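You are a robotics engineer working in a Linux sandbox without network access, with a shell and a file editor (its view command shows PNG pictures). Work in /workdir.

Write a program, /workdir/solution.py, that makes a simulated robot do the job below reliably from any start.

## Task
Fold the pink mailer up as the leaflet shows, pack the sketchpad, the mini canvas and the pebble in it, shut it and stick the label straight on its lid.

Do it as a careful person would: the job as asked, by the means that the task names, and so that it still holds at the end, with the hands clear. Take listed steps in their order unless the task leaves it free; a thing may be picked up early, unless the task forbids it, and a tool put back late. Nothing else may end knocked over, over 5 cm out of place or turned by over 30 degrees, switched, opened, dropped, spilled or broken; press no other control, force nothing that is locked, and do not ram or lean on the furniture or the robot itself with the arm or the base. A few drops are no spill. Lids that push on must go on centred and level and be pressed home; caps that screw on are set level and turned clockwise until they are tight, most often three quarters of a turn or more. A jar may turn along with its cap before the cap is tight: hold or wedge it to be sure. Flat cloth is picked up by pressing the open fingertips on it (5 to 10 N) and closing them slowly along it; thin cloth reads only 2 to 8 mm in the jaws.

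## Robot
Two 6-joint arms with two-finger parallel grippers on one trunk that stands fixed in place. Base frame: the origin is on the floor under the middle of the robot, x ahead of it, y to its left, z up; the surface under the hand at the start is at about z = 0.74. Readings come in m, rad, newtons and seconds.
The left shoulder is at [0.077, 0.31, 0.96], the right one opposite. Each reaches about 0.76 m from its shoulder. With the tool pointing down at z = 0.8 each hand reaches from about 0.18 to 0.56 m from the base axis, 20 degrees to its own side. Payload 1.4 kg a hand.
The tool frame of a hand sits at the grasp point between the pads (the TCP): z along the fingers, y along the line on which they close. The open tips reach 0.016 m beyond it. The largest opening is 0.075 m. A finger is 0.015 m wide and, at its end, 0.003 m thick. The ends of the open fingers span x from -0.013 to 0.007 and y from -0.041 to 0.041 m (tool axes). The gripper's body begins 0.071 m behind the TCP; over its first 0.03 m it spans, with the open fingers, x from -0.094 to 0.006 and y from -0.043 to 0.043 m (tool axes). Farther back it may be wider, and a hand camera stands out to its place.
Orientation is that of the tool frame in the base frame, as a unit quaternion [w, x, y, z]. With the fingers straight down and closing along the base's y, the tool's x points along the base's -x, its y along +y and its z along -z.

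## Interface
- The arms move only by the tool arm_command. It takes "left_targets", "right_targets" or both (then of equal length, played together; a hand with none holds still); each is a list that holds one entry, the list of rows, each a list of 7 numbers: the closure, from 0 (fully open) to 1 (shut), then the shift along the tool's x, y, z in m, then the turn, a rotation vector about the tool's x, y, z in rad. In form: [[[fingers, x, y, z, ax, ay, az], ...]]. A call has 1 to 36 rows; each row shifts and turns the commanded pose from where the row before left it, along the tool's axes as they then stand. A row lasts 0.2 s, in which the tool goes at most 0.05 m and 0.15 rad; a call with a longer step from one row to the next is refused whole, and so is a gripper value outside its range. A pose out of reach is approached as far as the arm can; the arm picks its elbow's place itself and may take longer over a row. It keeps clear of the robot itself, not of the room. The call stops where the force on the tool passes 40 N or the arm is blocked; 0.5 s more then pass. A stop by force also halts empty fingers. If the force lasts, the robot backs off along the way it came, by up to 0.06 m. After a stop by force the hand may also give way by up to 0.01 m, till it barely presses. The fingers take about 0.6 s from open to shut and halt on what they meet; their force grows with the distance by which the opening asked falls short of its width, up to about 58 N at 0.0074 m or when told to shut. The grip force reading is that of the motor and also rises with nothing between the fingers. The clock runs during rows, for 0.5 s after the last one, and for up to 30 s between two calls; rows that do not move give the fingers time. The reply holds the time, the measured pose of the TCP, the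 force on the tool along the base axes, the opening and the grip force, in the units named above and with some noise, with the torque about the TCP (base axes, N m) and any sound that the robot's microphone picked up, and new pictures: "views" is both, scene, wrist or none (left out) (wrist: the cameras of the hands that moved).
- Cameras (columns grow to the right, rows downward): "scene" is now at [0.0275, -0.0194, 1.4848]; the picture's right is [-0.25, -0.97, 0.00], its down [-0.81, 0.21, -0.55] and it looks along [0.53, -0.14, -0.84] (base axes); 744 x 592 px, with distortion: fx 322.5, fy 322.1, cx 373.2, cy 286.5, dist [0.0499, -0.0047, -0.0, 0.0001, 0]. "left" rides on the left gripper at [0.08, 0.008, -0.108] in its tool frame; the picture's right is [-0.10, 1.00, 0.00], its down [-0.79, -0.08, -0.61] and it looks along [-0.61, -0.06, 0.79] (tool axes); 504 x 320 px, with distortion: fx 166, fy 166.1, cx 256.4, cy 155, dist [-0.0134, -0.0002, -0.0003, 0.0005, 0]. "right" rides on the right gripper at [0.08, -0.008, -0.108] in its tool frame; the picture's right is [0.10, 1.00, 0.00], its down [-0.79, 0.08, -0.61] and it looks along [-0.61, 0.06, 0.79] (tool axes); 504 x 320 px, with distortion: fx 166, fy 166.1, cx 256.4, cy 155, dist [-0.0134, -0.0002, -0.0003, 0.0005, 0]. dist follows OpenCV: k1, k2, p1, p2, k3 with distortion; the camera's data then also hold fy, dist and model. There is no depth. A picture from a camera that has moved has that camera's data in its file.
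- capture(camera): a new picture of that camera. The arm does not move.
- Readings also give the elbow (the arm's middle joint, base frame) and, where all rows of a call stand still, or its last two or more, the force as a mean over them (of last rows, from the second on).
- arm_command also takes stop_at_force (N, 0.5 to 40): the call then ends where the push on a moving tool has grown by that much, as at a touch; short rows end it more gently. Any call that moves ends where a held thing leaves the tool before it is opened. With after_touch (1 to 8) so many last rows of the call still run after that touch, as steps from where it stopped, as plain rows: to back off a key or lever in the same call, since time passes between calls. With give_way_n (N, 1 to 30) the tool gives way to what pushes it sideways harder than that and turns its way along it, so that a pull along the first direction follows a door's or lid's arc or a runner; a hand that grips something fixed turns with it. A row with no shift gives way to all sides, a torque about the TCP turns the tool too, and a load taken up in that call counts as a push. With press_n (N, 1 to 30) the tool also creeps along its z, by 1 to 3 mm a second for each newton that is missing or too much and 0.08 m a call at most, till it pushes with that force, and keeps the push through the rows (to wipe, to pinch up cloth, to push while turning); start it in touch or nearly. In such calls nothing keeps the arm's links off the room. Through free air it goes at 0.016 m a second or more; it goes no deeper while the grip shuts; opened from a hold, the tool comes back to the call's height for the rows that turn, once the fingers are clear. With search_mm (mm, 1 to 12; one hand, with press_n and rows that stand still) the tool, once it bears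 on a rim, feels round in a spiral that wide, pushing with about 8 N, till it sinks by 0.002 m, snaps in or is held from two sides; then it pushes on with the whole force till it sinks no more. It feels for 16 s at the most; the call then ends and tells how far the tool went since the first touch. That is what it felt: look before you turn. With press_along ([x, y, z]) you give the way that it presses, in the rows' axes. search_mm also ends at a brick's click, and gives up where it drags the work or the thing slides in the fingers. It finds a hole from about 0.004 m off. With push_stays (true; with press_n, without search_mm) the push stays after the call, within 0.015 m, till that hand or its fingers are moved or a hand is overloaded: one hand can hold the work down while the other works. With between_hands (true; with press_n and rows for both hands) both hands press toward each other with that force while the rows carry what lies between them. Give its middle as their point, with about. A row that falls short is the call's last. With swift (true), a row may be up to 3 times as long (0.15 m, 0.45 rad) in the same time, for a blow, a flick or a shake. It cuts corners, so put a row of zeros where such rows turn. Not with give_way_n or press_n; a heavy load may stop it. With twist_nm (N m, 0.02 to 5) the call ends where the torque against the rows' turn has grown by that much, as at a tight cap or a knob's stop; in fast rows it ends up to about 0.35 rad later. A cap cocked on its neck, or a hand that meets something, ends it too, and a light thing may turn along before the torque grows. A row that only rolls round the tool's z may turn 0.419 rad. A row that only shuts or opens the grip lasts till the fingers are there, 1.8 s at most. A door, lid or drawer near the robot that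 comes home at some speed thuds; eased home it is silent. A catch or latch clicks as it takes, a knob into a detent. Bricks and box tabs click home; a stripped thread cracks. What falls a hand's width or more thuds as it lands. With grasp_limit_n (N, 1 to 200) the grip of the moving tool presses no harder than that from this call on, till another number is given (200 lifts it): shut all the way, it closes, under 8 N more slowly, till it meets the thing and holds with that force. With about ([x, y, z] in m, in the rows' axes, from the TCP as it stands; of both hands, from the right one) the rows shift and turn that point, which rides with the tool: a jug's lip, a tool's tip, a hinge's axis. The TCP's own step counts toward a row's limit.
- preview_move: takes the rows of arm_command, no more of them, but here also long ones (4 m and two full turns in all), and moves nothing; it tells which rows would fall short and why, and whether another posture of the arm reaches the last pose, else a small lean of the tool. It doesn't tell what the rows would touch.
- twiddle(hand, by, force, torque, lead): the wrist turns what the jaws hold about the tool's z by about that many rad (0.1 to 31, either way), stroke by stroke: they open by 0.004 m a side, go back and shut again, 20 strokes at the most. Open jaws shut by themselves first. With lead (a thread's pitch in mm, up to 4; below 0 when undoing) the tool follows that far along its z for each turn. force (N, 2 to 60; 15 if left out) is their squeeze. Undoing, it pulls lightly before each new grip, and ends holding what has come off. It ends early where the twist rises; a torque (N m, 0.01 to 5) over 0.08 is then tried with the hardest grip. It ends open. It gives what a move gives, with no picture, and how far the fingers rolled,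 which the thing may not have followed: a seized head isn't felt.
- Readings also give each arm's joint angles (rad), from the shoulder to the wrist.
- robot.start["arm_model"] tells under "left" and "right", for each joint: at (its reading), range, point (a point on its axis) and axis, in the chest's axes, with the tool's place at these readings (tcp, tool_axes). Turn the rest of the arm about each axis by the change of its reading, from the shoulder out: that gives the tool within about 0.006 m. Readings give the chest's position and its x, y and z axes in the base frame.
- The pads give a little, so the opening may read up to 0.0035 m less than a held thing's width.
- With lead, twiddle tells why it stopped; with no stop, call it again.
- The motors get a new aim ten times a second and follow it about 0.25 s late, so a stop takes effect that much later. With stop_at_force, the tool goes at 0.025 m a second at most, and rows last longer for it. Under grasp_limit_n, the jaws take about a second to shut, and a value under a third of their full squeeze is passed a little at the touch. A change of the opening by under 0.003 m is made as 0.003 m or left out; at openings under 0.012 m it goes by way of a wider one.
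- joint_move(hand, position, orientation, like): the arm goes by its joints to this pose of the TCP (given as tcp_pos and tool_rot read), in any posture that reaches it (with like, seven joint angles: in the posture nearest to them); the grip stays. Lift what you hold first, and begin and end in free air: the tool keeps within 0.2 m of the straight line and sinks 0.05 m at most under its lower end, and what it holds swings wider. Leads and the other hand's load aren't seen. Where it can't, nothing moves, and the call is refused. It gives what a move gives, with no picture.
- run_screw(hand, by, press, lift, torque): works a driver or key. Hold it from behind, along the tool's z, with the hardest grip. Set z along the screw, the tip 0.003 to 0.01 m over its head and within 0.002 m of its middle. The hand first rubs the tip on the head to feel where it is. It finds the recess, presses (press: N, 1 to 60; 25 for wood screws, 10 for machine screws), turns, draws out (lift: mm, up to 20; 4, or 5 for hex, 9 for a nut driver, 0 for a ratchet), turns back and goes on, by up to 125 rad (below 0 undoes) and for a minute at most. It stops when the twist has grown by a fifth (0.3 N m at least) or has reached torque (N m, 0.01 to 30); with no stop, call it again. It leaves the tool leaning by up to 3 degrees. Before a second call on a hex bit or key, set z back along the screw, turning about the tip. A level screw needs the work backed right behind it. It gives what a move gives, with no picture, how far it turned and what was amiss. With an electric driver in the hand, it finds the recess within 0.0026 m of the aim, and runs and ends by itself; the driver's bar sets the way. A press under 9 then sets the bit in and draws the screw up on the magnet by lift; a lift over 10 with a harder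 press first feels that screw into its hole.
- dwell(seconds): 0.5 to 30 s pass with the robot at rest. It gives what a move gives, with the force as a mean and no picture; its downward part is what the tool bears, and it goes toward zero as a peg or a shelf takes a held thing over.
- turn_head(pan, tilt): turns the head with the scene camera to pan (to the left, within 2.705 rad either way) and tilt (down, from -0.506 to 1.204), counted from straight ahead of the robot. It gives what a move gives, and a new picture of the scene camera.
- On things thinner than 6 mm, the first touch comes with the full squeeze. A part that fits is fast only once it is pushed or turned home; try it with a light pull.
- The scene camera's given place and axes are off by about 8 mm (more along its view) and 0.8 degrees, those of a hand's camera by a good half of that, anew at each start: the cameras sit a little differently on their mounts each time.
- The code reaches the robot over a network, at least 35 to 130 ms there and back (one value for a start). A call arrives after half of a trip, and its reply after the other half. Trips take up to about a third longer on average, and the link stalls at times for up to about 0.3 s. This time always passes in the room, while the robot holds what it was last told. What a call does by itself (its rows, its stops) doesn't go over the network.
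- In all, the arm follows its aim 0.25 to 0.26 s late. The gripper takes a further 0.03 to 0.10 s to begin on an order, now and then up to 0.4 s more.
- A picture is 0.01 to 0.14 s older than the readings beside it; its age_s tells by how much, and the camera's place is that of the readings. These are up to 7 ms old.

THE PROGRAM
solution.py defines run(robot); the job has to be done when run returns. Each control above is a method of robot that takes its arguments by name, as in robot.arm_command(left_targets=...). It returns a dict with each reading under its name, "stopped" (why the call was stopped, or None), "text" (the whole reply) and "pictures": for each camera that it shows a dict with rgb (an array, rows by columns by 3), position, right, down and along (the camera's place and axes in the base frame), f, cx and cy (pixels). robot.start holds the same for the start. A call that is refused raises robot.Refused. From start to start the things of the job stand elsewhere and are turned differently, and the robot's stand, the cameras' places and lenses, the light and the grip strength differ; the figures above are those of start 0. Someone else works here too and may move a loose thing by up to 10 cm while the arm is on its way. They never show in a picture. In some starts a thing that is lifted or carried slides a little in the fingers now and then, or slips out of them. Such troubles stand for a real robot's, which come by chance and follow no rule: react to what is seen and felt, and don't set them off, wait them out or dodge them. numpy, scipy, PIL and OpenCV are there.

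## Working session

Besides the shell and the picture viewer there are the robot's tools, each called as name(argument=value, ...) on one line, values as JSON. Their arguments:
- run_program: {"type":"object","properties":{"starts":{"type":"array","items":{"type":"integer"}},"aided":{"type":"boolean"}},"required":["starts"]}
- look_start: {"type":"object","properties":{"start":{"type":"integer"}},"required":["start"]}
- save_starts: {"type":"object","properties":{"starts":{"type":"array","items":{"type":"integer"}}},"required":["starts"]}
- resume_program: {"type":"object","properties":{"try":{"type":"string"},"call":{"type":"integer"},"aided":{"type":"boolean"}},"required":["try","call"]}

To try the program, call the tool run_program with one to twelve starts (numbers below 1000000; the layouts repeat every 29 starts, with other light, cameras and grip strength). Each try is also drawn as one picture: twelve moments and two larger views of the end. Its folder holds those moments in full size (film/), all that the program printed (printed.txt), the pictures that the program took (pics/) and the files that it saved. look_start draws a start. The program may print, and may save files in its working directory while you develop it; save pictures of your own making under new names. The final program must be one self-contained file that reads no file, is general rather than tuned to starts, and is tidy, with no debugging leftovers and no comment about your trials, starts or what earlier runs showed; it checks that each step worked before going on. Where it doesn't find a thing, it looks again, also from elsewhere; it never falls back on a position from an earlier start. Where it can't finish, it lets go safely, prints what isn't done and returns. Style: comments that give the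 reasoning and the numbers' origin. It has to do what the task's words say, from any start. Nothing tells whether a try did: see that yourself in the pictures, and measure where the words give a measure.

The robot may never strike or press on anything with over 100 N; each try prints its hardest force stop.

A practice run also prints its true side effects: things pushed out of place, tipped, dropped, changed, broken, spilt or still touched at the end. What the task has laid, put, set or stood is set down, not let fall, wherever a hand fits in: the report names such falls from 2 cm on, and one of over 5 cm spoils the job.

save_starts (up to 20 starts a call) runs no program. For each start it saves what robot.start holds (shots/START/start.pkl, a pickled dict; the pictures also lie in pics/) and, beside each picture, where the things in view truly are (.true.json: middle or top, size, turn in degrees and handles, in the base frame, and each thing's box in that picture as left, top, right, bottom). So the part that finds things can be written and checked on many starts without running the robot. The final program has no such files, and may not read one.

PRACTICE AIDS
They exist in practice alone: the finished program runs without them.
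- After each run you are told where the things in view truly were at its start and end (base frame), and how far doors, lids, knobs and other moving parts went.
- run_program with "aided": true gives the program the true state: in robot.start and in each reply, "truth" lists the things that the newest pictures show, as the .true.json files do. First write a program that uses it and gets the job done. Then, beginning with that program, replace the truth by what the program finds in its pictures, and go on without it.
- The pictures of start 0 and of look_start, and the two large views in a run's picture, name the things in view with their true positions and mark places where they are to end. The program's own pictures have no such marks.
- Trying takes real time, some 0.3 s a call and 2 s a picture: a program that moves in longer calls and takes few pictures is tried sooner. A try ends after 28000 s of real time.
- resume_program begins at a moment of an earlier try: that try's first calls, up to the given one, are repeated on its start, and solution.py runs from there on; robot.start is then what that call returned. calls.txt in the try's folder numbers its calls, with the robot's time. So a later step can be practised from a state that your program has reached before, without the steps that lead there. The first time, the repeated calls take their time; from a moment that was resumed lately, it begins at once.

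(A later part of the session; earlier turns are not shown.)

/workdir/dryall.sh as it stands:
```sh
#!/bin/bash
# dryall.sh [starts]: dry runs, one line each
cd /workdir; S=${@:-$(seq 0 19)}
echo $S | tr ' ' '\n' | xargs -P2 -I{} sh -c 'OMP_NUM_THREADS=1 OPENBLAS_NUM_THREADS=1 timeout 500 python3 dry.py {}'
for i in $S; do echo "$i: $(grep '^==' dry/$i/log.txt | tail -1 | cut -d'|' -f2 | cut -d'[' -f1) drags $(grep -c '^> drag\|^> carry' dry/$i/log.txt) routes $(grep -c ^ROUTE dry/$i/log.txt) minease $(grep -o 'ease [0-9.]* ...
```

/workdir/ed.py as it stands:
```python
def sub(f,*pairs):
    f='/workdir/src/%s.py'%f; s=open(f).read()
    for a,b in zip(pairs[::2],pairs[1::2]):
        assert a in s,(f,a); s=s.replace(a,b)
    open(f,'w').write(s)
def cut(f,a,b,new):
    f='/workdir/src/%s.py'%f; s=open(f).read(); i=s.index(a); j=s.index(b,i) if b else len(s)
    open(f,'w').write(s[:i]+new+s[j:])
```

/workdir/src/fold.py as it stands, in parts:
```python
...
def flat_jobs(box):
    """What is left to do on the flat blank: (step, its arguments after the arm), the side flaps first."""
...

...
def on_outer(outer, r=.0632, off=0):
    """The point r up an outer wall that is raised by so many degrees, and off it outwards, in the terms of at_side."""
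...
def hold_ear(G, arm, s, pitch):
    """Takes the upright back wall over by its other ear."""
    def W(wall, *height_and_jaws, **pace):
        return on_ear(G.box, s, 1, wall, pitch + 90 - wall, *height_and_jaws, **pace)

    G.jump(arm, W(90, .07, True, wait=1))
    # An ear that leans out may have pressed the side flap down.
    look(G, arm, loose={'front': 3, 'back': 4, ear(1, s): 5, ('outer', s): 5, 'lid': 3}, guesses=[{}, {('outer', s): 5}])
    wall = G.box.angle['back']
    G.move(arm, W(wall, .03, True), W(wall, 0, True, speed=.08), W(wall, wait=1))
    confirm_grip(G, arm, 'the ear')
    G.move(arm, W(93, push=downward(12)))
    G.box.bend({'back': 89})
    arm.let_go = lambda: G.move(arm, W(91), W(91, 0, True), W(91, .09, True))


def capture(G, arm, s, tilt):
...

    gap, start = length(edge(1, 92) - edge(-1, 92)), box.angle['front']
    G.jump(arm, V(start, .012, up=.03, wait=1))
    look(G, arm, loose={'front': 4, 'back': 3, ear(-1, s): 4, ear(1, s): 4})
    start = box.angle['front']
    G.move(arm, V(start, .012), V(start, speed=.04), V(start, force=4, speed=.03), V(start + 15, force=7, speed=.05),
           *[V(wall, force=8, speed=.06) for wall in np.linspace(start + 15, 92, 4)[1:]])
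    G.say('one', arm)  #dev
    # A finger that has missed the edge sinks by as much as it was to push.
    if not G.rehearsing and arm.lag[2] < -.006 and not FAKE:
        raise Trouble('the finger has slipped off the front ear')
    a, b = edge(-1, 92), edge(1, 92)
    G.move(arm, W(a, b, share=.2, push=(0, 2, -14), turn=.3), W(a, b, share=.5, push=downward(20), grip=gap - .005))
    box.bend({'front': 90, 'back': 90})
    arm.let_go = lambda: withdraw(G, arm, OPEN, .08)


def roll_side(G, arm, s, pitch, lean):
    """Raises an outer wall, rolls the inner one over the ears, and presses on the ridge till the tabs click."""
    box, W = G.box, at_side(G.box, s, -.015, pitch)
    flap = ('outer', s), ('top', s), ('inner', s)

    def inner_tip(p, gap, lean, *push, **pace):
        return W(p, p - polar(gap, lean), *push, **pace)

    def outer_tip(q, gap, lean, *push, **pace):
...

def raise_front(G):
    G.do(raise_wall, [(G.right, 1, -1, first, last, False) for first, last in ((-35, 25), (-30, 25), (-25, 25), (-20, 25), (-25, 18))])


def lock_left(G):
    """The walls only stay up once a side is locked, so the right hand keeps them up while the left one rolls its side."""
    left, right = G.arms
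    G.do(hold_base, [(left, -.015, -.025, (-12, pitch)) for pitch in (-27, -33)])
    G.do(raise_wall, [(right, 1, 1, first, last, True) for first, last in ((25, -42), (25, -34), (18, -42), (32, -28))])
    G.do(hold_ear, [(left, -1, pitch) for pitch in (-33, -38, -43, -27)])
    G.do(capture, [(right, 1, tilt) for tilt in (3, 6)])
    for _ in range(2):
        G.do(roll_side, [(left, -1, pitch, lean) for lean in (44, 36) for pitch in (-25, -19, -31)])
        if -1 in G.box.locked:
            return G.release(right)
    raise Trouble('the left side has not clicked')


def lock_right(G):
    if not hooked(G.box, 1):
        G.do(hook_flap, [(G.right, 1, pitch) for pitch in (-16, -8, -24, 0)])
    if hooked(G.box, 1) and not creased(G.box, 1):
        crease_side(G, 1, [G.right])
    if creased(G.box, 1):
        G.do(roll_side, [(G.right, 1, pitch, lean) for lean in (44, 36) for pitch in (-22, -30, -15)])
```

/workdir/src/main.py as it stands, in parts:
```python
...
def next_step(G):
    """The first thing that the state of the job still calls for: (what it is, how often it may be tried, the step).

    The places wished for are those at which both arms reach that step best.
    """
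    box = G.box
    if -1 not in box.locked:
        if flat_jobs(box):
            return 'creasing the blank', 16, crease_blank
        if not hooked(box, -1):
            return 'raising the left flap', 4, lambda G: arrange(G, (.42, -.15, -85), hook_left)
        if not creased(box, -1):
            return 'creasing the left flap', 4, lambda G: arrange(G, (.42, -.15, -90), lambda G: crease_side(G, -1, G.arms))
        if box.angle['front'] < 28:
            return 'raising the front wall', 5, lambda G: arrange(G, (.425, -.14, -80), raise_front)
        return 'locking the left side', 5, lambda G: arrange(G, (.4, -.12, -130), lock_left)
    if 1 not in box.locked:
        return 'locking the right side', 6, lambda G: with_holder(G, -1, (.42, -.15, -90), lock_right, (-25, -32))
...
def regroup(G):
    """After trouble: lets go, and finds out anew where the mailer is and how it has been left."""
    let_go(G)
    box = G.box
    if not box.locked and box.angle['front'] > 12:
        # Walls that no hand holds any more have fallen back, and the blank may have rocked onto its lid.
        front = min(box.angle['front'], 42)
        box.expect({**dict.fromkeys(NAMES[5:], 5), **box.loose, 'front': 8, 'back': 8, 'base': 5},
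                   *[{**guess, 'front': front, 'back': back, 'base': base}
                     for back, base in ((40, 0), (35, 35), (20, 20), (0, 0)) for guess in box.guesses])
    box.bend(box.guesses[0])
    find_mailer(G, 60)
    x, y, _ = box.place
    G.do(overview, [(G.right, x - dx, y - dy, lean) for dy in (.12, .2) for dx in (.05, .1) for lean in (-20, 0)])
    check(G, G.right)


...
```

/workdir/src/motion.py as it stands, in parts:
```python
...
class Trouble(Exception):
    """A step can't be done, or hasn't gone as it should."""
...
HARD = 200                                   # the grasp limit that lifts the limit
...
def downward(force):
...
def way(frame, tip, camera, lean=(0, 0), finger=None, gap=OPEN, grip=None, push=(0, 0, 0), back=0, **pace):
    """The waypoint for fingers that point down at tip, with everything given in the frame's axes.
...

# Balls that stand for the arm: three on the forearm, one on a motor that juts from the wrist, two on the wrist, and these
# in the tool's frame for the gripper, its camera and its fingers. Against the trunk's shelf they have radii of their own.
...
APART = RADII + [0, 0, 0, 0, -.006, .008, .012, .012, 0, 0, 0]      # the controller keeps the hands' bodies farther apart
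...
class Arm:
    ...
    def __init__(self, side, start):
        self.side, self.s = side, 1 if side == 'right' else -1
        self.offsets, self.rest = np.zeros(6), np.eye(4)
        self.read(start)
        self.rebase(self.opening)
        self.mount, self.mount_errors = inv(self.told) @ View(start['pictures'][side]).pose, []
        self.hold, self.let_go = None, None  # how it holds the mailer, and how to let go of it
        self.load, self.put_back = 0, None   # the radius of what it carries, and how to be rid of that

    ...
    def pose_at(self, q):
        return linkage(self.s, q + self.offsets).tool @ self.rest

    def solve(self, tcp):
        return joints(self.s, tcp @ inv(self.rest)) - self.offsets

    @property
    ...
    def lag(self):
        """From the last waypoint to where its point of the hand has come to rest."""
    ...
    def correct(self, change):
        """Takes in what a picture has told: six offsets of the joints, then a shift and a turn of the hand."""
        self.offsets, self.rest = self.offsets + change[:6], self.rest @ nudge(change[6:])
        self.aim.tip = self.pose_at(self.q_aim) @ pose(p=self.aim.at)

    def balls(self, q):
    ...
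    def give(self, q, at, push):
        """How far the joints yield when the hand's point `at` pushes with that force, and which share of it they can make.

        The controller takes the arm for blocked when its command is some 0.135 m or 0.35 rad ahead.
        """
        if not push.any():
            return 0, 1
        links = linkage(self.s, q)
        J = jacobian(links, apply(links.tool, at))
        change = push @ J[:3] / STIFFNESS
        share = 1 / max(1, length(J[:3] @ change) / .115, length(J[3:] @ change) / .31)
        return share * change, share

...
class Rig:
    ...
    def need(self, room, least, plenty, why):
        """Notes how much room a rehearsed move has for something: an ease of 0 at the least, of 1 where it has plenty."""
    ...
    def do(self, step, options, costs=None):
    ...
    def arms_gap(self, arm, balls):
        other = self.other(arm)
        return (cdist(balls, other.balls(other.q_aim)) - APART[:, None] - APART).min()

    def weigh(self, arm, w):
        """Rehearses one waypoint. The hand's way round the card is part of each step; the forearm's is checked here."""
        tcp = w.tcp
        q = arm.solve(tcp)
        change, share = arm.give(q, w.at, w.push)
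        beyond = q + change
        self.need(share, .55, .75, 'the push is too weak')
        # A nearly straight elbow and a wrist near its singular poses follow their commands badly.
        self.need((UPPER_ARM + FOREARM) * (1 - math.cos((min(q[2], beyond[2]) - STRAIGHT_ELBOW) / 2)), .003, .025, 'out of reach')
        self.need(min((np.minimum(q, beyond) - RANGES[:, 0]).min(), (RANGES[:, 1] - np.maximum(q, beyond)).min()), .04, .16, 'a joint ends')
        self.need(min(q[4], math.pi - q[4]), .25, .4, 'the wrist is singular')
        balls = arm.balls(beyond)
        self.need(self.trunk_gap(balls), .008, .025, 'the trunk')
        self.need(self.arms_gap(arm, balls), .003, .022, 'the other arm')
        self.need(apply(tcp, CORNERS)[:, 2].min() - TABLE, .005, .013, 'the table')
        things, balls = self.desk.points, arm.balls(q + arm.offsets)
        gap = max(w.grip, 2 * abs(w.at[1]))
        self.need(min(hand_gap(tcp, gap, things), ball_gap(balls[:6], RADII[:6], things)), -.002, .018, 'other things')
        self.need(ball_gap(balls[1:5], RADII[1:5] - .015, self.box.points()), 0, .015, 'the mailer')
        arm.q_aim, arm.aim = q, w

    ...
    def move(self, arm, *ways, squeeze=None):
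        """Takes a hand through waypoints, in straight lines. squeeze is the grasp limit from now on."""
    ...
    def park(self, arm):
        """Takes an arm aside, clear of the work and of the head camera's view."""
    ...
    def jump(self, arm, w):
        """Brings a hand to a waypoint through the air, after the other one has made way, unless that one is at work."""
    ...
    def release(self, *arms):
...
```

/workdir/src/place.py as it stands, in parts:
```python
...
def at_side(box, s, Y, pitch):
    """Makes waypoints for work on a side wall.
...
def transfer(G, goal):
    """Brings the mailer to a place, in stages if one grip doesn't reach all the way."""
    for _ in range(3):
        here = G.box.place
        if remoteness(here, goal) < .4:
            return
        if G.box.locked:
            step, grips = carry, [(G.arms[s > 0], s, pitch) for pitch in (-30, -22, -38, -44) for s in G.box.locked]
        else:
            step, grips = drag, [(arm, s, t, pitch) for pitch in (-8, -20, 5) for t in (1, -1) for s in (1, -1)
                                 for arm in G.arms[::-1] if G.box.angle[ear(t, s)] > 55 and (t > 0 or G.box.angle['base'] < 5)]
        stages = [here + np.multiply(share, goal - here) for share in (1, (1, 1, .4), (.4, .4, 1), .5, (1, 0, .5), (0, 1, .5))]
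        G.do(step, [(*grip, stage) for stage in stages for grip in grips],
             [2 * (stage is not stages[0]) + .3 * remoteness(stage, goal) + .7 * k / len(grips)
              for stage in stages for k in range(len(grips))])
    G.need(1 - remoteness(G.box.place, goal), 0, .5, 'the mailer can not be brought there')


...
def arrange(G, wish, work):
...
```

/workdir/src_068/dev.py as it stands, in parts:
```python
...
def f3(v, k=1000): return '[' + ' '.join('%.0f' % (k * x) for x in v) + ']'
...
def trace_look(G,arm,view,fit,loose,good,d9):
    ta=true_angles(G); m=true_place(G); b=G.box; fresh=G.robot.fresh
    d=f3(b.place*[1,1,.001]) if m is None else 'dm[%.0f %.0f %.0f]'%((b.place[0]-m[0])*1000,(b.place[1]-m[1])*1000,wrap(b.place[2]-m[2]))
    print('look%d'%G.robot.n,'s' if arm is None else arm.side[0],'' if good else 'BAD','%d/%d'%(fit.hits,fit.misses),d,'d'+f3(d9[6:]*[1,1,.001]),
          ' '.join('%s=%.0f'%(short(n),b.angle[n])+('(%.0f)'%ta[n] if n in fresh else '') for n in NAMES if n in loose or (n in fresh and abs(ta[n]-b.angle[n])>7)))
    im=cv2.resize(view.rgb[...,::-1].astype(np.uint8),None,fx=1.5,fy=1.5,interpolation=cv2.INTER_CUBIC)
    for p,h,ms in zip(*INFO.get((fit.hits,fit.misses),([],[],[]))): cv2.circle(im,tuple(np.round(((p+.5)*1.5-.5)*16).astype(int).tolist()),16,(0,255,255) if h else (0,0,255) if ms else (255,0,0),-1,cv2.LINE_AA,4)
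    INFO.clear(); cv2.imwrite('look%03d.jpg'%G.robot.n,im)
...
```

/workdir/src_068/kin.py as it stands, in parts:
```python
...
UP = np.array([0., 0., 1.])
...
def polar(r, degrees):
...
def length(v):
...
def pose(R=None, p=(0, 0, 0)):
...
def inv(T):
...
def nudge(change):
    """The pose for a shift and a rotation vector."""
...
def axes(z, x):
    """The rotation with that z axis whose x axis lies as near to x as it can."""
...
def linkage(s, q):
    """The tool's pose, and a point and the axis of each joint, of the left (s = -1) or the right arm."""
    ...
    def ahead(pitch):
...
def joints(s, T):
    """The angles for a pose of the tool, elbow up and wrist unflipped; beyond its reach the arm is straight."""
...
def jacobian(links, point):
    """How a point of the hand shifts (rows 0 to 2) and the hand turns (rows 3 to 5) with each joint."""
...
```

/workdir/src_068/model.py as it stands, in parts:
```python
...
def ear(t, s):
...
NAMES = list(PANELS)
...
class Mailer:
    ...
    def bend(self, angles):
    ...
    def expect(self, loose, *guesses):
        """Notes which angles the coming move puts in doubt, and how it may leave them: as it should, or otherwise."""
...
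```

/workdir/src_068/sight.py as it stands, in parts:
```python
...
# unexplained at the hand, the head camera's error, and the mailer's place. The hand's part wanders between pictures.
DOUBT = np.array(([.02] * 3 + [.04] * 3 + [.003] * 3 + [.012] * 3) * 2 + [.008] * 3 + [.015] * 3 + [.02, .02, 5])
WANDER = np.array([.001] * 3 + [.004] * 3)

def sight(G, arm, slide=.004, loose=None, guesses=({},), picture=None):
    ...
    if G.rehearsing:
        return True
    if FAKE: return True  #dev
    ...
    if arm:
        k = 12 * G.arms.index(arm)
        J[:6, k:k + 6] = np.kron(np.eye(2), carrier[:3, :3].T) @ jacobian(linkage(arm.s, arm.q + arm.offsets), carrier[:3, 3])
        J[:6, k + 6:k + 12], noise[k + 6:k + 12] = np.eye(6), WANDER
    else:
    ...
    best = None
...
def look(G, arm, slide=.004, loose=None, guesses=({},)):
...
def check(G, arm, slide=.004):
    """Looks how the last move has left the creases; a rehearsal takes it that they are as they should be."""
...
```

```bash
cd /workdir && cp -r src src_072 && python3 - <<'E'
from ed import *
# ---- error model
sub('motion',
"""        self.offsets, self.rest = np.zeros(6), np.eye(4)
""","""        self.offsets, self.shift, self.rest = np.zeros(6), np.zeros(3), np.eye(4)
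        self.home = joints(self.s, pose(axes(-UP, (-1, 0, 0)), HOME * [1, -self.s, 1]))
""",
"""        return linkage(self.s, q + self.offsets).tool @ self.rest

    def solve(self, tcp):
        return joints(self.s, tcp @ inv(self.rest)) - self.offsets
""","""        return pose(p=self.shift) @ linkage(self.s, q + self.offsets).tool @ self.rest

    def solve(self, tcp):
        return joints(self.s, pose(p=-self.shift) @ tcp @ inv(self.rest)) - self.offsets

    def sensitivity(self):
        \"\"\"How the hand shifts and turns with each joint's offset.\"\"\"
        here, home = (jacobian(links, links.tool[:3, 3]) for links in (linkage(self.s, q + self.offsets) for q in (self.q, self.home)))
        return np.vstack([here[:3] - home[:3], here[3:]])
""",
"""        self.offsets, self.rest = self.offsets + change[:6], self.rest @ nudge(change[6:])
""","""        self.offsets, self.rest = self.offsets + change[:6], self.rest @ nudge(change[6:])
        self.shift = (linkage(self.s, self.home).tool - linkage(self.s, self.home + self.offsets).tool)[:3, 3]
""",
"""# Balls that stand for the arm""","""# The joints' readings are off by some degrees, most at the wrist. Pictures show that the hand's place is nevertheless read
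# truly, to 1 mm, where it points down at this spot (for the left arm), so the error is reckoned from there.
HOME = np.array([.345, .3, .8])

# Balls that stand for the arm""",
"""        The controller takes the arm for blocked when its command is some 0.135 m or 0.35 rad ahead.
""","""        The controller may take the arm for blocked once its command is some 0.11 m or 0.32 rad ahead.
""",
"length(J[:3] @ change) / .115, length(J[3:] @ change) / .31)","length(J[:3] @ change) / .097, length(J[3:] @ change) / .275)",
"self.need(share, .55, .75,","self.need(share, .48, .66,",
"things, balls = self.desk.points, arm.balls(q + arm.offsets)","things, balls = self.desk.points, arm.balls(q + arm.offsets) + arm.shift",
"""        other = self.other(arm)
        return (cdist(balls, other.balls(other.q_aim)) - APART[:, None] - APART).min()
""","""        # The controller keeps the commanded poses apart too, and that of a hand that pushes lies well beyond it.
        other = self.other(arm)
        postures = [other.q_aim] + [other.q_aim + other.give(other.q_aim, other.aim.at, other.aim.push)[0]] * bool(other.aim.push.any())
        return min((cdist(balls, other.balls(q)) - APART[:, None] - APART).min() for q in postures)
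""")
sub('sight',
"DOUBT = np.array(([.02] * 3 + [.04] * 3 + [.003] * 3 + [.012] * 3) * 2","DOUBT = np.array(([.008] * 3 + [.07, .035, .045] + [.002] * 3 + [.006] * 3) * 2",
"WANDER = np.array([.001] * 3 + [.004] * 3)","WANDER = np.array([.0007] * 3 + [.003] * 3)",
"@ jacobian(linkage(arm.s, arm.q + arm.offsets), carrier[:3, 3])","@ arm.sensitivity()")
sub('dev',"'d'+f3(d9[6:]*[1,1,.001]),","'d'+f3(d9[6:]*[1,1,.001]),'h'+f3(d9[:3])+'%.1f'%np.degrees(length(d9[3:6])),")
# ---- roll
cut('fold','def roll_side(','def raise_front(','''def rolled(angle, s):
    return angle['outer', s] > 75


def roll_side(G, arm, s, pitch, lean):
    """Raises an outer wall, rolls the inner one over the ears, and pushes it down till its tabs click into the base."""
    box, W = G.box, at_side(G.box, s, -.015, pitch)
    flap = ('outer', s), ('top', s), ('inner', s)

    def inner_tip(p, gap, lean, *push, **pace):
        return W(p, p - polar(gap, lean), *push, **pace)

    def outer_tip(q, gap, lean, *push, **pace):
        return W(q + polar(gap, lean), q, *push, **pace)

    def under(outer, off=0, force=0, **pace):
        # While the wall is flatter than the fingers, their side lifts its upper edge; later their tips push on its face.
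        tilt = np.interp(outer, (30, 100), (lean, 25))
        normal, reach = min(tilt, 90 - outer), np.interp(outer, (40, 80), (.024, .014))
        inwards, Z = on_outer(outer) + polar(reach, normal - 90) - polar(np.interp(outer, (40, 60), (.008, .004)) + off, normal)
        return inner_tip((inwards, max(Z, .006)), .001, tilt, force, outer - 90, grip=0, **pace)

    def upright(Z, gap, force=0, inwards=.0034, **pace):
        return W([inwards + gap / 2, Z], [inwards - gap / 2, Z], force, share=.5, **pace)

    G.jump(arm, inner_tip((-.08, .085), .04, lean - 6, wait=1))
    look(G, arm, loose={'front': 4, 'back': 4, flap[0]: 6, flap[1]: 4, flap[2]: 4})
    if min(box.angle['front'], box.angle['back']) < 76:
        raise Trouble('the walls have fallen back')
    box.expect(dict.fromkeys(flap, 8), *[dict(zip(flap, angles)) for angles in ((49, 55, 58), (90, 70, 108), (45, 50, 15))])
    start = box.angle[flap[0]]
    if start < 38:
        # The shut fingers lift the outer wall from below and bend it past upright, so that it comes to rest half up.
        G.move(arm, inner_tip((-.078, .045), .001, lean), under(start, .014, speed=.08), under(start, .004, speed=.04),
               *[under(outer, force=3, speed=.08) for outer in np.linspace(start, 102, 6)[1:]],
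               under(70), under(45, .002), inner_tip((-.06, .05), .001, lean))
    if rolled(box.angle, s):
        ways = upright(.095, .034), upright(.028, .034, speed=.08)
    else:
        # One finger pushes the outer wall up and the other one the inner wall over; the hand turns upright and goes down.
        ways = [inner_tip((-.043, .075), .044, lean - 2, wait=1)] + [
            outer_tip(on_outer(outer, r, off), gap, tilt, *push, speed=.08) for outer, r, off, gap, tilt, *push in (
                (50, .056, .006, .044, lean - 2, 2, 20), (70, .052, .002, .044, 38, 4, 10), (90, .05, .0015, .038, 35, 5, 20),
                (90, .044, .002, .036, 14, 4, 60), (90, .027, .002, .036, 6, 3, 90))]
    # The tabs graze the base on their way to the slots, so the jaws shut without a push. Then they are eased and slide
    # down, and their friction takes the inner wall along.
    G.move(arm, *ways, W([.0083, .027], [-.0015, .027], share=.8, grip=0, wait=3), squeeze=HARD)
    G.say('shut', arm)  #dev
    G.move(arm, upright(.026, .0098, 18, grip=0, wait=2), squeeze=12)
    Z = .026 + (-.016 if G.rehearsing else arm.lag[2])
    G.move(arm, upright(Z, .0098, grip=0), upright(Z, .022, wait=1))
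    if G.rehearsing or 'click' in G.heard or FAKE:
        box.locked = (*box.locked, s)
        box.bend({**dict.fromkeys((*flap, ear(-1, s), ear(1, s)), 90), 'front': 88, 'back': 88})
        box.expect({'front': 3, 'back': 3})
        G.release(G.other(arm))
        G.park(G.other(arm))
    G.move(arm, upright(.083, .022), squeeze=HARD)
    if s in box.locked:
        # The tabs catch with the wall's top still 7 degrees short of level, and 20 N on it take them the rest of the way.
        G.move(arm, *[upright(Z, .003, force, .0065, speed=.03, wait=wait)
                      for Z, force, wait in ((.082, 0, 1), (.069, 0, 0), (.067, 20, 2), (.07, 0, 0))], upright(.09, .003))
    G.move(arm, outer_tip((-.025, .115), .04, 10, share=.5, wait=1))
    check(G, arm, .006)


def roll_somehow(G, s, pitches):
    G.do(roll_side, [(G.arms[s > 0], s, pitch, lean) for lean in (44, 36) for pitch in pitches])


''')
cut('fold',"    for _ in range(2):\n        G.do(roll_side","def lock_right",'''    for _ in range(3):
        roll_left(G)
        if G.box.locked:
            return
    raise Trouble('the left side has not clicked')


''')
sub('fold',"def lock_left(G):",'''def roll_left(G):
    G.do(roll_side, [(G.left, -1, pitch, lean) for lean in (44, 36) for pitch in (-25, -19, -31)])


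def lock_left(G):''',
'''def roll_somehow(G, s, pitches):
    G.do(roll_side, [(G.arms[s > 0], s, pitch, lean) for lean in (44, 36) for pitch in pitches])


''','',
"""    # A finger that has missed the edge sinks by as much as it was to push.
    if not G.rehearsing and arm.lag[2] < -.006 and not FAKE:""","""    # A finger that has missed the edge sinks by as much as it was to push, or is held back by the wall.
    if not G.rehearsing and (arm.lag[2] < -.006 or length(arm.lag) > .014) and not FAKE:""",
"G.move(arm, W(93, push=downward(12)))","G.move(arm, W(93, push=downward(10)))")
sub('main',"""    if -1 not in box.locked:
        if flat_jobs(box):""","""    if -1 not in box.locked:
        if rolled(box.angle, -1):
            return 'locking the left side', 5, lambda G: arrange(G, (.4, -.12, -110), roll_left)
        if flat_jobs(box):""",
"""        front = min(box.angle['front'], 42)
        box.expect({**dict.fromkeys(NAMES[5:], 5), **box.loose, 'front': 8, 'back': 8, 'base': 5},
                   *[{**guess, 'front': front, 'back': back, 'base': base}
                     for back, base in ((40, 0), (35, 35), (20, 20), (0, 0)) for guess in box.guesses])
""","""        front = min(box.angle['front'], 42)
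        fallen = [{'front': front, 'back': back, 'base': base} for back, base in ((40, 0), (35, 35), (20, 20), (0, 0))]
        box.expect({**dict.fromkeys(NAMES[5:], 5), **box.loose, 'front': 8, 'back': 8, 'base': 5},
                   *[{**guess, **walls} for guess in box.guesses
                     for walls in ([{'front': 84, 'back': 84}] if rolled({**box.angle, **guess}, -1) else fallen)])
""",
"# Walls that no hand holds any more have fallen back,","# Walls that neither a hand nor a rolled side holds have fallen back,")
E
./mk.py lost=3 && time ./dryall.sh 5 7
```

```text
built 2545
5:  call 262 t 718 real 31  drags 6 routes 1 minease 0.24 a joint ends  | done;
7:  call 248 t 681 real 33  drags 4 routes 2 minease 0.47 the other arm  | done;
real	0m33.637s
user	1m4.782s
sys	0m0.287s
```

run_program(starts=[7,5,8,9,13,16], aided=true)

```text
start 7: the program ran to its end; ended at 604 s after 273 calls; force stops 0; side effects: none; picture: runs/073_start7/film.png
truly, at the start (base frame, m): pink mailer middle [0.429, -0.146, 0.741], turned -77.0 degrees; sketchpad middle [0.447, 0.382, 0.754], turned -40.0 degrees; pink mailer inside top [0.433, -0.145, 0.743], turned -77.0 degrees; mini canvas middle [0.537, 0.363, 0.754], turned -124.0 degrees; pebble middle [0.487, 0.3, 0.755], turned 52.0 degrees; label middle [0.614, 0.251, 0.821], turned -128.0 degrees; pink mailer left front ear middle [0.316, -0.053, 0.741], turned to -0.0 degrees (shut 90.0, open 0.0); pink mailer left wall top middle [0.394, 0.01, 0.741], turned to 0.0 degrees (shut 90.0, open 0.0); pink mailer left inner wall middle [0.386, 0.043, 0.741], turned to 0.0 degrees (shut 90.0, open 0.0); pink mailer left outer wall middle [0.401, -0.024, 0.741], turned to -0.0 degrees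 (shut 90.0, open 0.0); pink mailer front wall middle [0.341, -0.166, 0.741], turned to 0.0 degrees (shut 90.0, open 0.0); pink mailer left back ear middle [0.49, -0.013, 0.741], turned to 0.0 degrees (shut 90.0, open 0.0); pink mailer back wall middle [0.518, -0.126, 0.741], turned to -0.0 degrees (shut 90.0, open 0.0); pink mailer right front ear middle [0.368, -0.279, 0.741], turned to -0.0 degrees (shut 90.0, open 0.0); pink mailer left lid wing middle [0.581, -0.003, 0.741], turned to 0.0 degrees (shut 90.0, open 0.0); pink mailer right outer wall middle [0.457, -0.268, 0.741], turned to -0.0 degrees (shut 90.0, open 0.0)
truly, at the end (base frame, m): pink mailer middle [0.425, -0.147, 0.741], turned -91.0 degrees; sketchpad middle [0.447, 0.382, 0.754], turned -40.0 degrees; pink mailer inside top [0.429, -0.147, 0.743], turned -91.0 degrees; mini canvas middle [0.537, 0.363, 0.754], turned -124.0 degrees; pebble middle [0.487, 0.3, 0.755], turned 52.0 degrees; label middle [0.614, 0.251, 0.821], turned -128.0 degrees; pink mailer left wall top middle [0.425, -0.057, 0.805], turned to 86.5 degrees (shut 90.0, open 0.0); pink mailer left lid wing middle [0.492, -0.043, 0.862], turned to -1.2 degrees (shut 90.0, open 0.0); pink mailer left front ear middle [0.392, -0.057, 0.772], turned to 89.5 degrees (shut 90.0, open 0.0); pink mailer left inner wall middle [0.425, -0.061, 0.774], turned to 92.8 degrees (shut 90.0, open 0.0); pink mailer left outer wall middle [0.425, -0.054, 0.773], turned to 89.6 degrees (shut 90.0, open 0.0); pink mailer right inner wall middle [0.424, -0.252, 0.815], turned to 35.4 degrees (shut 90.0, open 0.0); pink mailer right lid wing middle [0.489, -0.253, 0.862], turned to -1.0 degrees (shut 90.0, open 0.0); pink mailer lid middle [0.49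, -0.148, 0.862], turned to -0.4 degrees (shut 90.0, open 0.0); pink mailer right wall top middle [0.423, -0.279, 0.794], turned to 58.2 degrees (shut 90.0, open 0.0); pink mailer front wall middle [0.365, -0.147, 0.773], turned to 89.5 degrees (shut 90.0, open 0.0)
truly, parts that move: pink mailer left front ear turns from 90 (shut) to 0 (open) degrees: -0 at the start, -0 to 166 on the way, 89.5 at the end; pink mailer left wall top turns from 90 (shut) to 0 (open) degrees: 0 at the start, -0.6 to 98.4 on the way, 86.5 at the end; pink mailer left inner wall turns from 90 (shut) to 0 (open) degrees: 0 at the start, 0 to 110.2 on the way, 92.8 at the end; pink mailer left outer wall turns from 90 (shut) to 0 (open) degrees: -0 at the start, -0.2 to 90.4 on the way, 89.6 at the end; pink mailer front wall turns from 90 (shut) to 0 (open) degrees: 0 at the start, -0.1 to 92.3 on the way, 89.5 at the end; pink mailer left back ear turns from 90 (shut) to 0 (open) degrees: 0 at the start, 0 to 167.9 on the way, 89.5 at the end; pink mailer back wall turns from 90 (shut) to 0 (open) degrees: -0 at the start, -0.5 to 92 on the way, 86.7 at the end; pink mailer right front ear turns from 90 (shut) to 0 (open) degrees: -0 at the start, -0 to 166 on the way, 88.4 at the end

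start 5: the program ran to its end; ended at 623 s after 269 calls; force stops 0; side effects: mailer right back ear is still touched; picture: runs/073_start5/film.png
truly, at the start (base frame, m): pink mailer middle [0.395, -0.132, 0.741], turned -70.0 degrees; sketchpad middle [0.414, 0.235, 0.754], turned -14.0 degrees; pink mailer inside top [0.399, -0.13, 0.743], turned -70.0 degrees; mini canvas middle [0.503, 0.257, 0.754], turned -98.0 degrees; pebble middle [0.486, 0.179, 0.755], turned 78.0 degrees; label middle [0.622, 0.191, 0.821], turned -102.0 degrees; pink mailer left front ear middle [0.272, -0.053, 0.741], turned to -0.0 degrees (shut 90.0, open 0.0); pink mailer left outer wall middle [0.352, -0.014, 0.741], turned to -0.0 degrees (shut 90.0, open 0.0); pink mailer left wall top middle [0.341, 0.018, 0.741], turned to 0.0 degrees (shut 90.0, open 0.0); pink mailer left inner wall middle [0.329, 0.051, 0.741], turned to 0.0 degrees (shut 90.0, open 0.0); pink mailer front wall middle [0.311, -0.163, 0.741], turned to 0.0 degrees (shut 90.0, open 0.0); pink mailer left back ear middle [0.439, 0.008, 0.741], turned to 0.0 degrees (shut 90.0, open 0.0); small grey board middle [0.553, 0.205, 0.743], turned -102.0 degrees; pink mailer back wall middle [0.481, -0.101, 0.741], turned to -0.0 degrees (shut 90.0, open 0.0); pink mailer right front ear middle [0.352, -0.271, 0.741], turned to -0.0 degrees (shut 90.0, open 0.0); pink mailer left lid wing middle [0.528, 0.029, 0.741], turned to 0.0 degrees (shut 90.0, open 0.0)
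truly, at the end (base frame, m): pink mailer middle [0.409, -0.118, 0.742], turned -122.0 degrees; sketchpad middle [0.414, 0.235, 0.754], turned -14.0 degrees; pink mailer inside top [0.413, -0.12, 0.743], turned -122.0 degrees; mini canvas middle [0.503, 0.257, 0.754], turned -98.0 degrees; pebble middle [0.486, 0.179, 0.755], turned 78.0 degrees; label middle [0.622, 0.191, 0.821], turned -102.0 degrees; pink mailer right back ear middle [0.39, -0.211, 0.771], turned to 90.0 degrees (shut 90.0, open 0.0); pink mailer right outer wall middle [0.344, -0.224, 0.742], turned to 0.3 degrees (shut 90.0, open 0.0); pink mailer right front ear middle [0.312, -0.165, 0.781], turned to 87.4 degrees (shut 90.0, open 0.0); pink mailer left front ear middle [0.408, -0.01, 0.782], turned to 87.1 degrees (shut 90.0, open 0.0); pink mailer left inner wall middle [0.488, 0.011, 0.8], turned to 36.9 degrees (shut 90.0, open 0.0); pink mailer right wall top middle [0.326, -0.254, 0.742], turned to -0.4 degrees (shut 90.0, open 0.0); pink mailer left lid wing middle [0.515, -0.059, 0.863], turned to -1.3 degrees (shut 90.0, open 0.0); pink mailer right lid wing middle [0.404, -0.239, 0.863], turned to -1.3 degrees (shut 90.0, open 0.0); pink mailer left back ear middle [0.484, -0.058, 0.772], turned to 89.2 degrees (shut 90.0, open 0.0); pink mailer back wall middle [0.459, -0.148, 0.773], turned to 90.7 degrees (shut 90.0, open 0.0)
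truly, parts that move: pink mailer left front ear turns from 90 (shut) to 0 (open) degrees: -0 at the start, -0 to 167.8 on the way, 87.1 at the end; pink mailer left outer wall turns from 90 (shut) to 0 (open) degrees: -0 at the start, -0.1 to 89.2 on the way, 19.6 at the end; pink mailer left wall top turns from 90 (shut) to 0 (open) degrees: 0 at the start, -0.5 to 105 on the way, 43.1 at the end; pink mailer left inner wall turns from 90 (shut) to 0 (open) degrees: 0 at the start, 0 to 81.9 on the way, 36.9 at the end; pink mailer front wall turns from 90 (shut) to 0 (open) degrees: 0 at the start, -0.2 to 91.7 on the way, 50.6 at the end; pink mailer left back ear turns from 90 (shut) to 0 (open) degrees: 0 at the start, 0 to 168.2 on the way, 89.2 at the end; pink mailer back wall turns from 90 (shut) to 0 (open) degrees: -0 at the start, -0.2 to 92.3 on the way, 90.7 at the end; pink mailer right front ear turns from 90 (shut) to 0 (open) degrees: -0 at the start, -0 to 166.9 on the way, 87.4 at the end

start 8: the program ran to its end; ended at 559 s after 238 calls; force stops 1, the hardest at 40 N; side effects: mailer right front ear is still touched; picture: runs/073_start8/film.png
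truly, at the start (base frame, m): pink mailer middle [0.437, -0.142, 0.741], turned -110.0 degrees; sketchpad middle [0.415, 0.313, 0.754], turned -21.0 degrees; pink mailer inside top [0.441, -0.144, 0.743], turned -110.0 degrees; mini canvas middle [0.505, 0.324, 0.754], turned -105.0 degrees; pebble middle [0.479, 0.248, 0.755], turned 71.0 degrees; label middle [0.616, 0.243, 0.821], turned -109.0 degrees; pink mailer front wall middle [0.353, -0.111, 0.741], turned to 0.0 degrees (shut 90.0, open 0.0); pink mailer left front ear middle [0.394, -0.002, 0.741], turned to -0.0 degrees (shut 90.0, open 0.0); small grey board middle [0.549, 0.266, 0.743], turned -109.0 degrees; pink mailer right front ear middle [0.313, -0.22, 0.741], turned to -0.0 degrees (shut 90.0, open 0.0); pink mailer left outer wall middle [0.48, -0.025, 0.741], turned to -0.0 degrees (shut 90.0, open 0.0); pink mailer left wall top middle [0.493, 0.008, 0.741], turned to 0.0 degrees (shut 90.0, open 0.0); pink mailer left inner wall middle [0.504, 0.04, 0.741], turned to 0.0 degrees (shut 90.0, open 0.0); pink mailer right outer wall middle [0.394, -0.259, 0.741], turned to -0.0 degrees (shut 90.0, open 0.0); label feeder middle [0.654, 0.23, 0.783], turned -109.0 degrees; pink mailer right wall top middle [0.382, -0.292, 0.741], turned to 0.0 degrees (shut 90.0, open 0.0)
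truly, at the end (base frame, m): pink mailer middle [0.417, -0.167, 0.742], turned -130.0 degrees; sketchpad middle [0.415, 0.313, 0.754], turned -21.0 degrees; pink mailer inside top [0.42, -0.17, 0.743], turned -130.0 degrees; pebble middle [0.479, 0.248, 0.755], turned 71.0 degrees; label middle [0.616, 0.243, 0.821], turned -109.0 degrees; pink mailer right front ear middle [0.333, -0.216, 0.771], turned to 87.0 degrees (shut 90.0, open 0.0); pink mailer left inner wall middle [0.515, -0.05, 0.79], turned to 32.6 degrees (shut 90.0, open 0.0); pink mailer right back ear middle [0.406, -0.276, 0.781], turned to 88.9 degrees (shut 90.0, open 0.0); pink mailer right outer wall middle [0.336, -0.263, 0.742], turned to 0.2 degrees (shut 90.0, open 0.0); pink mailer left wall top middle [0.518, -0.047, 0.756], turned to 56.5 degrees (shut 90.0, open 0.0); pink mailer right wall top middle [0.314, -0.289, 0.742], turned to -0.3 degrees (shut 90.0, open 0.0); pink mailer right inner wall middle [0.293, -0.314, 0.752], turned to 18.9 degrees (shut 90.0, open 0.0); pink mailer front wall middle [0.372, -0.13, 0.773], turned to 91.1 degrees (shut 90.0, open 0.0); pink mailer left outer wall middle [0.497, -0.072, 0.747], turned to 10.1 degrees (shut 90.0, open 0.0); pink mailer left front ear middle [0.453, -0.074, 0.771], turned to 81.3 degrees (shut 90.0, open 0.0); pink mailer back wall middle [0.479, -0.22, 0.764], turned to 44.1 degrees (shut 90.0, open 0.0)
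truly, parts that move: pink mailer front wall turns from 90 (shut) to 0 (open) degrees: 0 at the start, 0 to 92.3 on the way, 91.1 at the end; pink mailer left front ear turns from 90 (shut) to 0 (open) degrees: -0 at the start, -0 to 167.6 on the way, 81.3 at the end; pink mailer right front ear turns from 90 (shut) to 0 (open) degrees: -0 at the start, -0 to 164.1 on the way, 87 at the end; pink mailer left outer wall turns from 90 (shut) to 0 (open) degrees: -0 at the start, -0.2 to 90 on the way, 10.1 at the end; pink mailer left wall top turns from 90 (shut) to 0 (open) degrees: 0 at the start, -0.5 to 99.2 on the way, 56.5 at the end; pink mailer left inner wall turns from 90 (shut) to 0 (open) degrees: 0 at the start, 0 to 61.1 on the way, 32.6 at the end; pink mailer right outer wall turns from 90 (shut) to 0 (open) degrees: -0 at the start, -0.6 to 7.5 on the way, 0.2 at the end; pink mailer right wall top turns from 90 (shut) to 0 (open) degrees: 0 at the start, -0.5 to 3.4 on the way, -0.3 at the end

start 9: the program ran to its end; ended at 537 s after 223 calls; force stops 1, the hardest at 40 N; side effects: mailer right front ear is still touched; mailer left back ear is still touched; mailer left dust is still touched; picture: runs/073_start9/film.png
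truly, at the start (base frame, m): pink mailer middle [0.468, -0.22, 0.741], turned -129.0 degrees; sketchpad middle [0.395, 0.165, 0.754], turned -13.0 degrees; pink mailer inside top [0.471, -0.222, 0.743], turned -129.0 degrees; mini canvas middle [0.484, 0.188, 0.754], turned -97.0 degrees; pebble middle [0.468, 0.11, 0.755], turned 79.0 degrees; label middle [0.604, 0.124, 0.821], turned -101.0 degrees; pink mailer right front ear middle [0.326, -0.253, 0.741], turned to -0.0 degrees (shut 90.0, open 0.0); pink mailer front wall middle [0.398, -0.163, 0.741], turned to 0.0 degrees (shut 90.0, open 0.0); pink mailer right outer wall middle [0.389, -0.317, 0.741], turned to -0.0 degrees (shut 90.0, open 0.0); pink mailer left front ear middle [0.473, -0.074, 0.741], turned to -0.0 degrees (shut 90.0, open 0.0); pink mailer right wall top middle [0.367, -0.344, 0.741], turned to 0.0 degrees (shut 90.0, open 0.0); pink mailer right inner wall middle [0.345, -0.37, 0.741], turned to 0.0 degrees (shut 90.0, open 0.0); pink mailer left outer wall middle [0.547, -0.123, 0.741], turned to -0.0 degrees (shut 90.0, open 0.0); pink mailer right back ear middle [0.464, -0.366, 0.741], turned to 0.0 degrees (shut 90.0, open 0.0); small grey board middle [0.535, 0.137, 0.743], turned -101.0 degrees; pink mailer back wall middle [0.539, -0.277, 0.741], turned to -0.0 degrees (shut 90.0, open 0.0)
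truly, at the end (base frame, m): pink mailer middle [0.404, -0.149, 0.741], turned -128.0 degrees; sketchpad middle [0.395, 0.165, 0.754], turned -13.0 degrees; pink mailer inside top [0.407, -0.152, 0.743], turned -128.0 degrees; mini canvas middle [0.484, 0.188, 0.754], turned -97.0 degrees; pebble middle [0.468, 0.11, 0.755], turned 79.0 degrees; label middle [0.604, 0.124, 0.821], turned -101.0 degrees; pink mailer left back ear middle [0.485, -0.097, 0.771], turned to 87.7 degrees (shut 90.0, open 0.0); pink mailer left outer wall middle [0.478, -0.053, 0.756], turned to 27.5 degrees (shut 90.0, open 0.0); pink mailer left front ear middle [0.431, -0.052, 0.775], turned to 83.2 degrees (shut 90.0, open 0.0); pink mailer right front ear middle [0.313, -0.203, 0.775], turned to 70.5 degrees (shut 90.0, open 0.0); pink mailer left wall top middle [0.496, -0.03, 0.774], turned to 42.8 degrees (shut 90.0, open 0.0); pink mailer left inner wall middle [0.498, -0.028, 0.808], turned to 16.5 degrees (shut 90.0, open 0.0); pink mailer right back ear middle [0.372, -0.242, 0.771], turned to 83.3 degrees (shut 90.0, open 0.0); pink mailer right outer wall middle [0.327, -0.248, 0.742], turned to 0.1 degrees (shut 90.0, open 0.0); pink mailer right lid wing middle [0.384, -0.267, 0.863], turned to -0.5 degrees (shut 90.0, open 0.0); pink mailer left lid wing middle [0.513, -0.1, 0.863], turned to -0.8 degrees (shut 90.0, open 0.0)
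truly, parts that move: pink mailer right front ear turns from 90 (shut) to 0 (open) degrees: -0 at the start, -0 to 164.7 on the way, 70.5 at the end; pink mailer front wall turns from 90 (shut) to 0 (open) degrees: 0 at the start, 0 to 83.7 on the way, 40.3 at the end; pink mailer right outer wall turns from 90 (shut) to 0 (open) degrees: -0 at the start, -0.1 to 0.6 on the way, 0.1 at the end; pink mailer left front ear turns from 90 (shut) to 0 (open) degrees: -0 at the start, -0 to 162.2 on the way, 83.2 at the end; pink mailer right wall top turns from 90 (shut) to 0 (open) degrees: 0 at the start, -0.5 to 3.2 on the way, -0.3 at the end; pink mailer right inner wall turns from 90 (shut) to 0 (open) degrees: 0 at the start, 0 to 46.1 on the way, 17.9 at the end; pink mailer left outer wall turns from 90 (shut) to 0 (open) degrees: -0 at the start, -0.2 to 41 on the way, 27.5 at the end; pink mailer right back ear turns from 90 (shut) to 0 (open) degrees: 0 at the start, 0 to 159.2 on the way, 83.3 at the end

start 13: the program ran to its end; ended at 552 s after 237 calls; force stops 0; side effects: mailer flap is still touched; picture: runs/073_start13/film.png
truly, at the start (base frame, m): pink mailer middle [0.394, -0.259, 0.741], turned -72.0 degrees; sketchpad middle [0.404, 0.048, 0.754], turned -7.0 degrees; pink mailer inside top [0.398, -0.258, 0.743], turned -72.0 degrees; mini canvas middle [0.489, 0.082, 0.754], turned -91.0 degrees; pebble middle [0.482, 0.002, 0.755], turned 85.0 degrees; label middle [0.616, 0.031, 0.821], turned -95.0 degrees; pink mailer front wall middle [0.309, -0.287, 0.741], turned to 0.0 degrees (shut 90.0, open 0.0); pink mailer left front ear middle [0.273, -0.177, 0.741], turned to -0.0 degrees (shut 90.0, open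 0.0); pink mailer right front ear middle [0.346, -0.398, 0.741], turned to -0.0 degrees (shut 90.0, open 0.0); pink mailer left outer wall middle [0.355, -0.141, 0.741], turned to -0.0 degrees (shut 90.0, open 0.0); pink mailer right outer wall middle [0.433, -0.378, 0.741], turned to -0.0 degrees (shut 90.0, open 0.0); pink mailer back wall middle [0.48, -0.231, 0.741], turned to -0.0 degrees (shut 90.0, open 0.0); pink mailer left wall top middle [0.344, -0.107, 0.741], turned to 0.0 degrees (shut 90.0, open 0.0); pink mailer right wall top middle [0.444, -0.411, 0.741], turned to 0.0 degrees (shut 90.0, open 0.0); pink mailer left back ear middle [0.443, -0.121, 0.741], turned to 0.0 degrees (shut 90.0, open 0.0); pink mailer right back ear middle [0.515, -0.342, 0.741], turned to 0.0 degrees (shut 90.0, open 0.0)
truly, at the end (base frame, m): pink mailer middle [0.422, -0.206, 0.749], turned -140.0 degrees; sketchpad middle [0.404, 0.048, 0.754], turned -7.0 degrees; pink mailer inside top [0.424, -0.209, 0.75], turned -140.0 degrees; mini canvas middle [0.489, 0.082, 0.754], turned -91.0 degrees; pebble middle [0.482, 0.002, 0.755], turned 85.0 degrees; label middle [0.616, 0.031, 0.821], turned -95.0 degrees; pink mailer left wall top middle [0.496, -0.154, 0.812], turned to 77.4 degrees (shut 90.0, open 0.0); pink mailer left lid wing middle [0.56, -0.207, 0.859], turned to 0.3 degrees (shut 90.0, open 0.0); pink mailer left inner wall middle [0.49, -0.153, 0.782], turned to 101.8 degrees (shut 90.0, open 0.0); pink mailer left outer wall middle [0.496, -0.149, 0.78], turned to 89.7 degrees (shut 90.0, open 0.0); pink mailer left front ear middle [0.47, -0.123, 0.786], turned to 89.8 degrees (shut 90.0, open 0.0); pink mailer lid middle [0.479, -0.274, 0.858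], turned to -2.1 degrees (shut 90.0, open 0.0); pink mailer back wall middle [0.464, -0.257, 0.772], turned to 83.0 degrees (shut 90.0, open 0.0); pink mailer front wall middle [0.384, -0.161, 0.787], turned to 83.1 degrees (shut 90.0, open 0.0); pink mailer tuck flap middle [0.494, -0.293, 0.94], turned to -1.4 degrees (shut 90.0, open 0.0); pink mailer right back ear middle [0.378, -0.295, 0.777], turned to 88.4 degrees (shut 90.0, open 0.0)
truly, parts that move: pink mailer front wall turns from 90 (shut) to 0 (open) degrees: 0 at the start, -0.4 to 91.9 on the way, 83.1 at the end; pink mailer left front ear turns from 90 (shut) to 0 (open) degrees: -0 at the start, -0 to 165.1 on the way, 89.8 at the end; pink mailer right front ear turns from 90 (shut) to 0 (open) degrees: -0 at the start, -0 to 167.7 on the way, 89.7 at the end; pink mailer left outer wall turns from 90 (shut) to 0 (open) degrees: -0 at the start, -0.1 to 90.3 on the way, 89.7 at the end; pink mailer right outer wall turns from 90 (shut) to 0 (open) degrees: -0 at the start, -0.1 to 2.8 on the way, 0.4 at the end; pink mailer back wall turns from 90 (shut) to 0 (open) degrees: -0 at the start, -0.4 to 92.3 on the way, 83 at the end; pink mailer left wall top turns from 90 (shut) to 0 (open) degrees: 0 at the start, -0.4 to 98 on the way, 77.4 at the end; pink mailer right wall top turns from 90 (shut) to 0 (open) degrees: 0 at the start, -0.5 to 1.3 on the way, -0.2 at the end

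start 16: the program ran to its end; ended at 565 s after 230 calls; force stops 0; side effects: none; picture: runs/073_start16/film.png
truly, at the start (base frame, m): pink mailer middle [0.359, -0.223, 0.741], turned -56.0 degrees; sketchpad middle [0.542, 0.177, 0.754], turned -163.0 degrees; pink mailer inside top [0.362, -0.221, 0.743], turned -56.0 degrees; mini canvas middle [0.477, 0.113, 0.754], turned 113.0 degrees; pebble middle [0.451, 0.189, 0.755], turned -71.0 degrees; label middle [0.34, 0.109, 0.821], turned 109.0 degrees; pink mailer left outer wall middle [0.288, -0.12, 0.741], turned to -0.0 degrees (shut 90.0, open 0.0); pink mailer left wall top middle [0.269, -0.091, 0.741], turned to 0.0 degrees (shut 90.0, open 0.0); pink mailer left front ear middle [0.22, -0.178, 0.741], turned to -0.0 degrees (shut 90.0, open 0.0); pink mailer left inner wall middle [0.249, -0.063, 0.741], turned to 0.0 degrees (shut 90.0, open 0.0); pink mailer left back ear middle [0.367, -0.077, 0.741], turned to 0.0 degrees (shut 90.0, open 0.0); pink mailer front wall middle [0.284, -0.274, 0.741], turned to 0.0 degrees (shut 90.0, open 0.0); pink mailer back wall middle [0.434, -0.172, 0.741], turned to -0.0 degrees (shut 90.0, open 0.0); pink mailer left lid wing middle [0.448, -0.035, 0.741], turned to 0.0 degrees (shut 90.0, open 0.0); label feeder middle [0.302, 0.096, 0.783], turned 109.0 degrees; pink mailer lid middle [0.507, -0.122, 0.741], turned to -0.0 degrees (shut 90.0, open 0.0)
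truly, at the end (base frame, m): pink mailer middle [0.378, -0.215, 0.782], turned -132.0 degrees; sketchpad middle [0.542, 0.177, 0.754], turned -163.0 degrees; pink mailer inside top [0.381, -0.218, 0.781], turned -132.0 degrees; mini canvas middle [0.477, 0.113, 0.754], turned 113.0 degrees; pebble middle [0.451, 0.189, 0.755], turned -71.0 degrees; label middle [0.34, 0.109, 0.821], turned 109.0 degrees; pink mailer right inner wall middle [0.256, -0.364, 0.791], turned to 19.1 degrees (shut 90.0, open 0.0); pink mailer right wall top middle [0.272, -0.335, 0.783], turned to -0.2 degrees (shut 90.0, open 0.0); pink mailer right front ear middle [0.305, -0.276, 0.852], turned to 80.4 degrees (shut 90.0, open 0.0); pink mailer right outer wall middle [0.296, -0.309, 0.783], turned to 0.5 degrees (shut 90.0, open 0.0); pink mailer right back ear middle [0.373, -0.331, 0.768], turned to 88.4 degrees (shut 90.0, open 0.0); pink mailer right lid wing middle [0.431, -0.403, 0.742], turned to -0.1 degrees (shut 90.0, open 0.0); folded white t-shirt middle [0.337, -0.72, 0.771], turned -89.0 degrees; folded teal t-shirt middle [0.347, -0.716, 0.75], turned -91.0 degrees; pink mailer front wall middle [0.348, -0.188, 0.854], turned to 49.7 degrees (shut 90.0, open 0.0); pink mailer back wall middle [0.434, -0.265, 0.742], turned to 44.0 degrees (shut 90.0, open 0.0)
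truly, parts that move: pink mailer left outer wall turns from 90 (shut) to 0 (open) degrees: -0 at the start, -0.3 to 90 on the way, 46.9 at the end; pink mailer left wall top turns from 90 (shut) to 0 (open) degrees: 0 at the start, -0.5 to 98.7 on the way, 56 at the end; pink mailer left front ear turns from 90 (shut) to 0 (open) degrees: -0 at the start, -0 to 163.8 on the way, 86.6 at the end; pink mailer left inner wall turns from 90 (shut) to 0 (open) degrees: 0 at the start, 0 to 78.2 on the way, 38 at the end; pink mailer left back ear turns from 90 (shut) to 0 (open) degrees: 0 at the start, 0 to 168.1 on the way, 88.2 at the end; pink mailer front wall turns from 90 (shut) to 0 (open) degrees: 0 at the start, -0.1 to 92 on the way, 49.7 at the end; pink mailer back wall turns from 90 (shut) to 0 (open) degrees: -0 at the start, -0.3 to 92.3 on the way, 44 at the end; pink mailer left lid wing turns from 90 (shut) to 0 (open) degrees: 0 at the start, 0 to 0.3 on the way, 0 at the end
```

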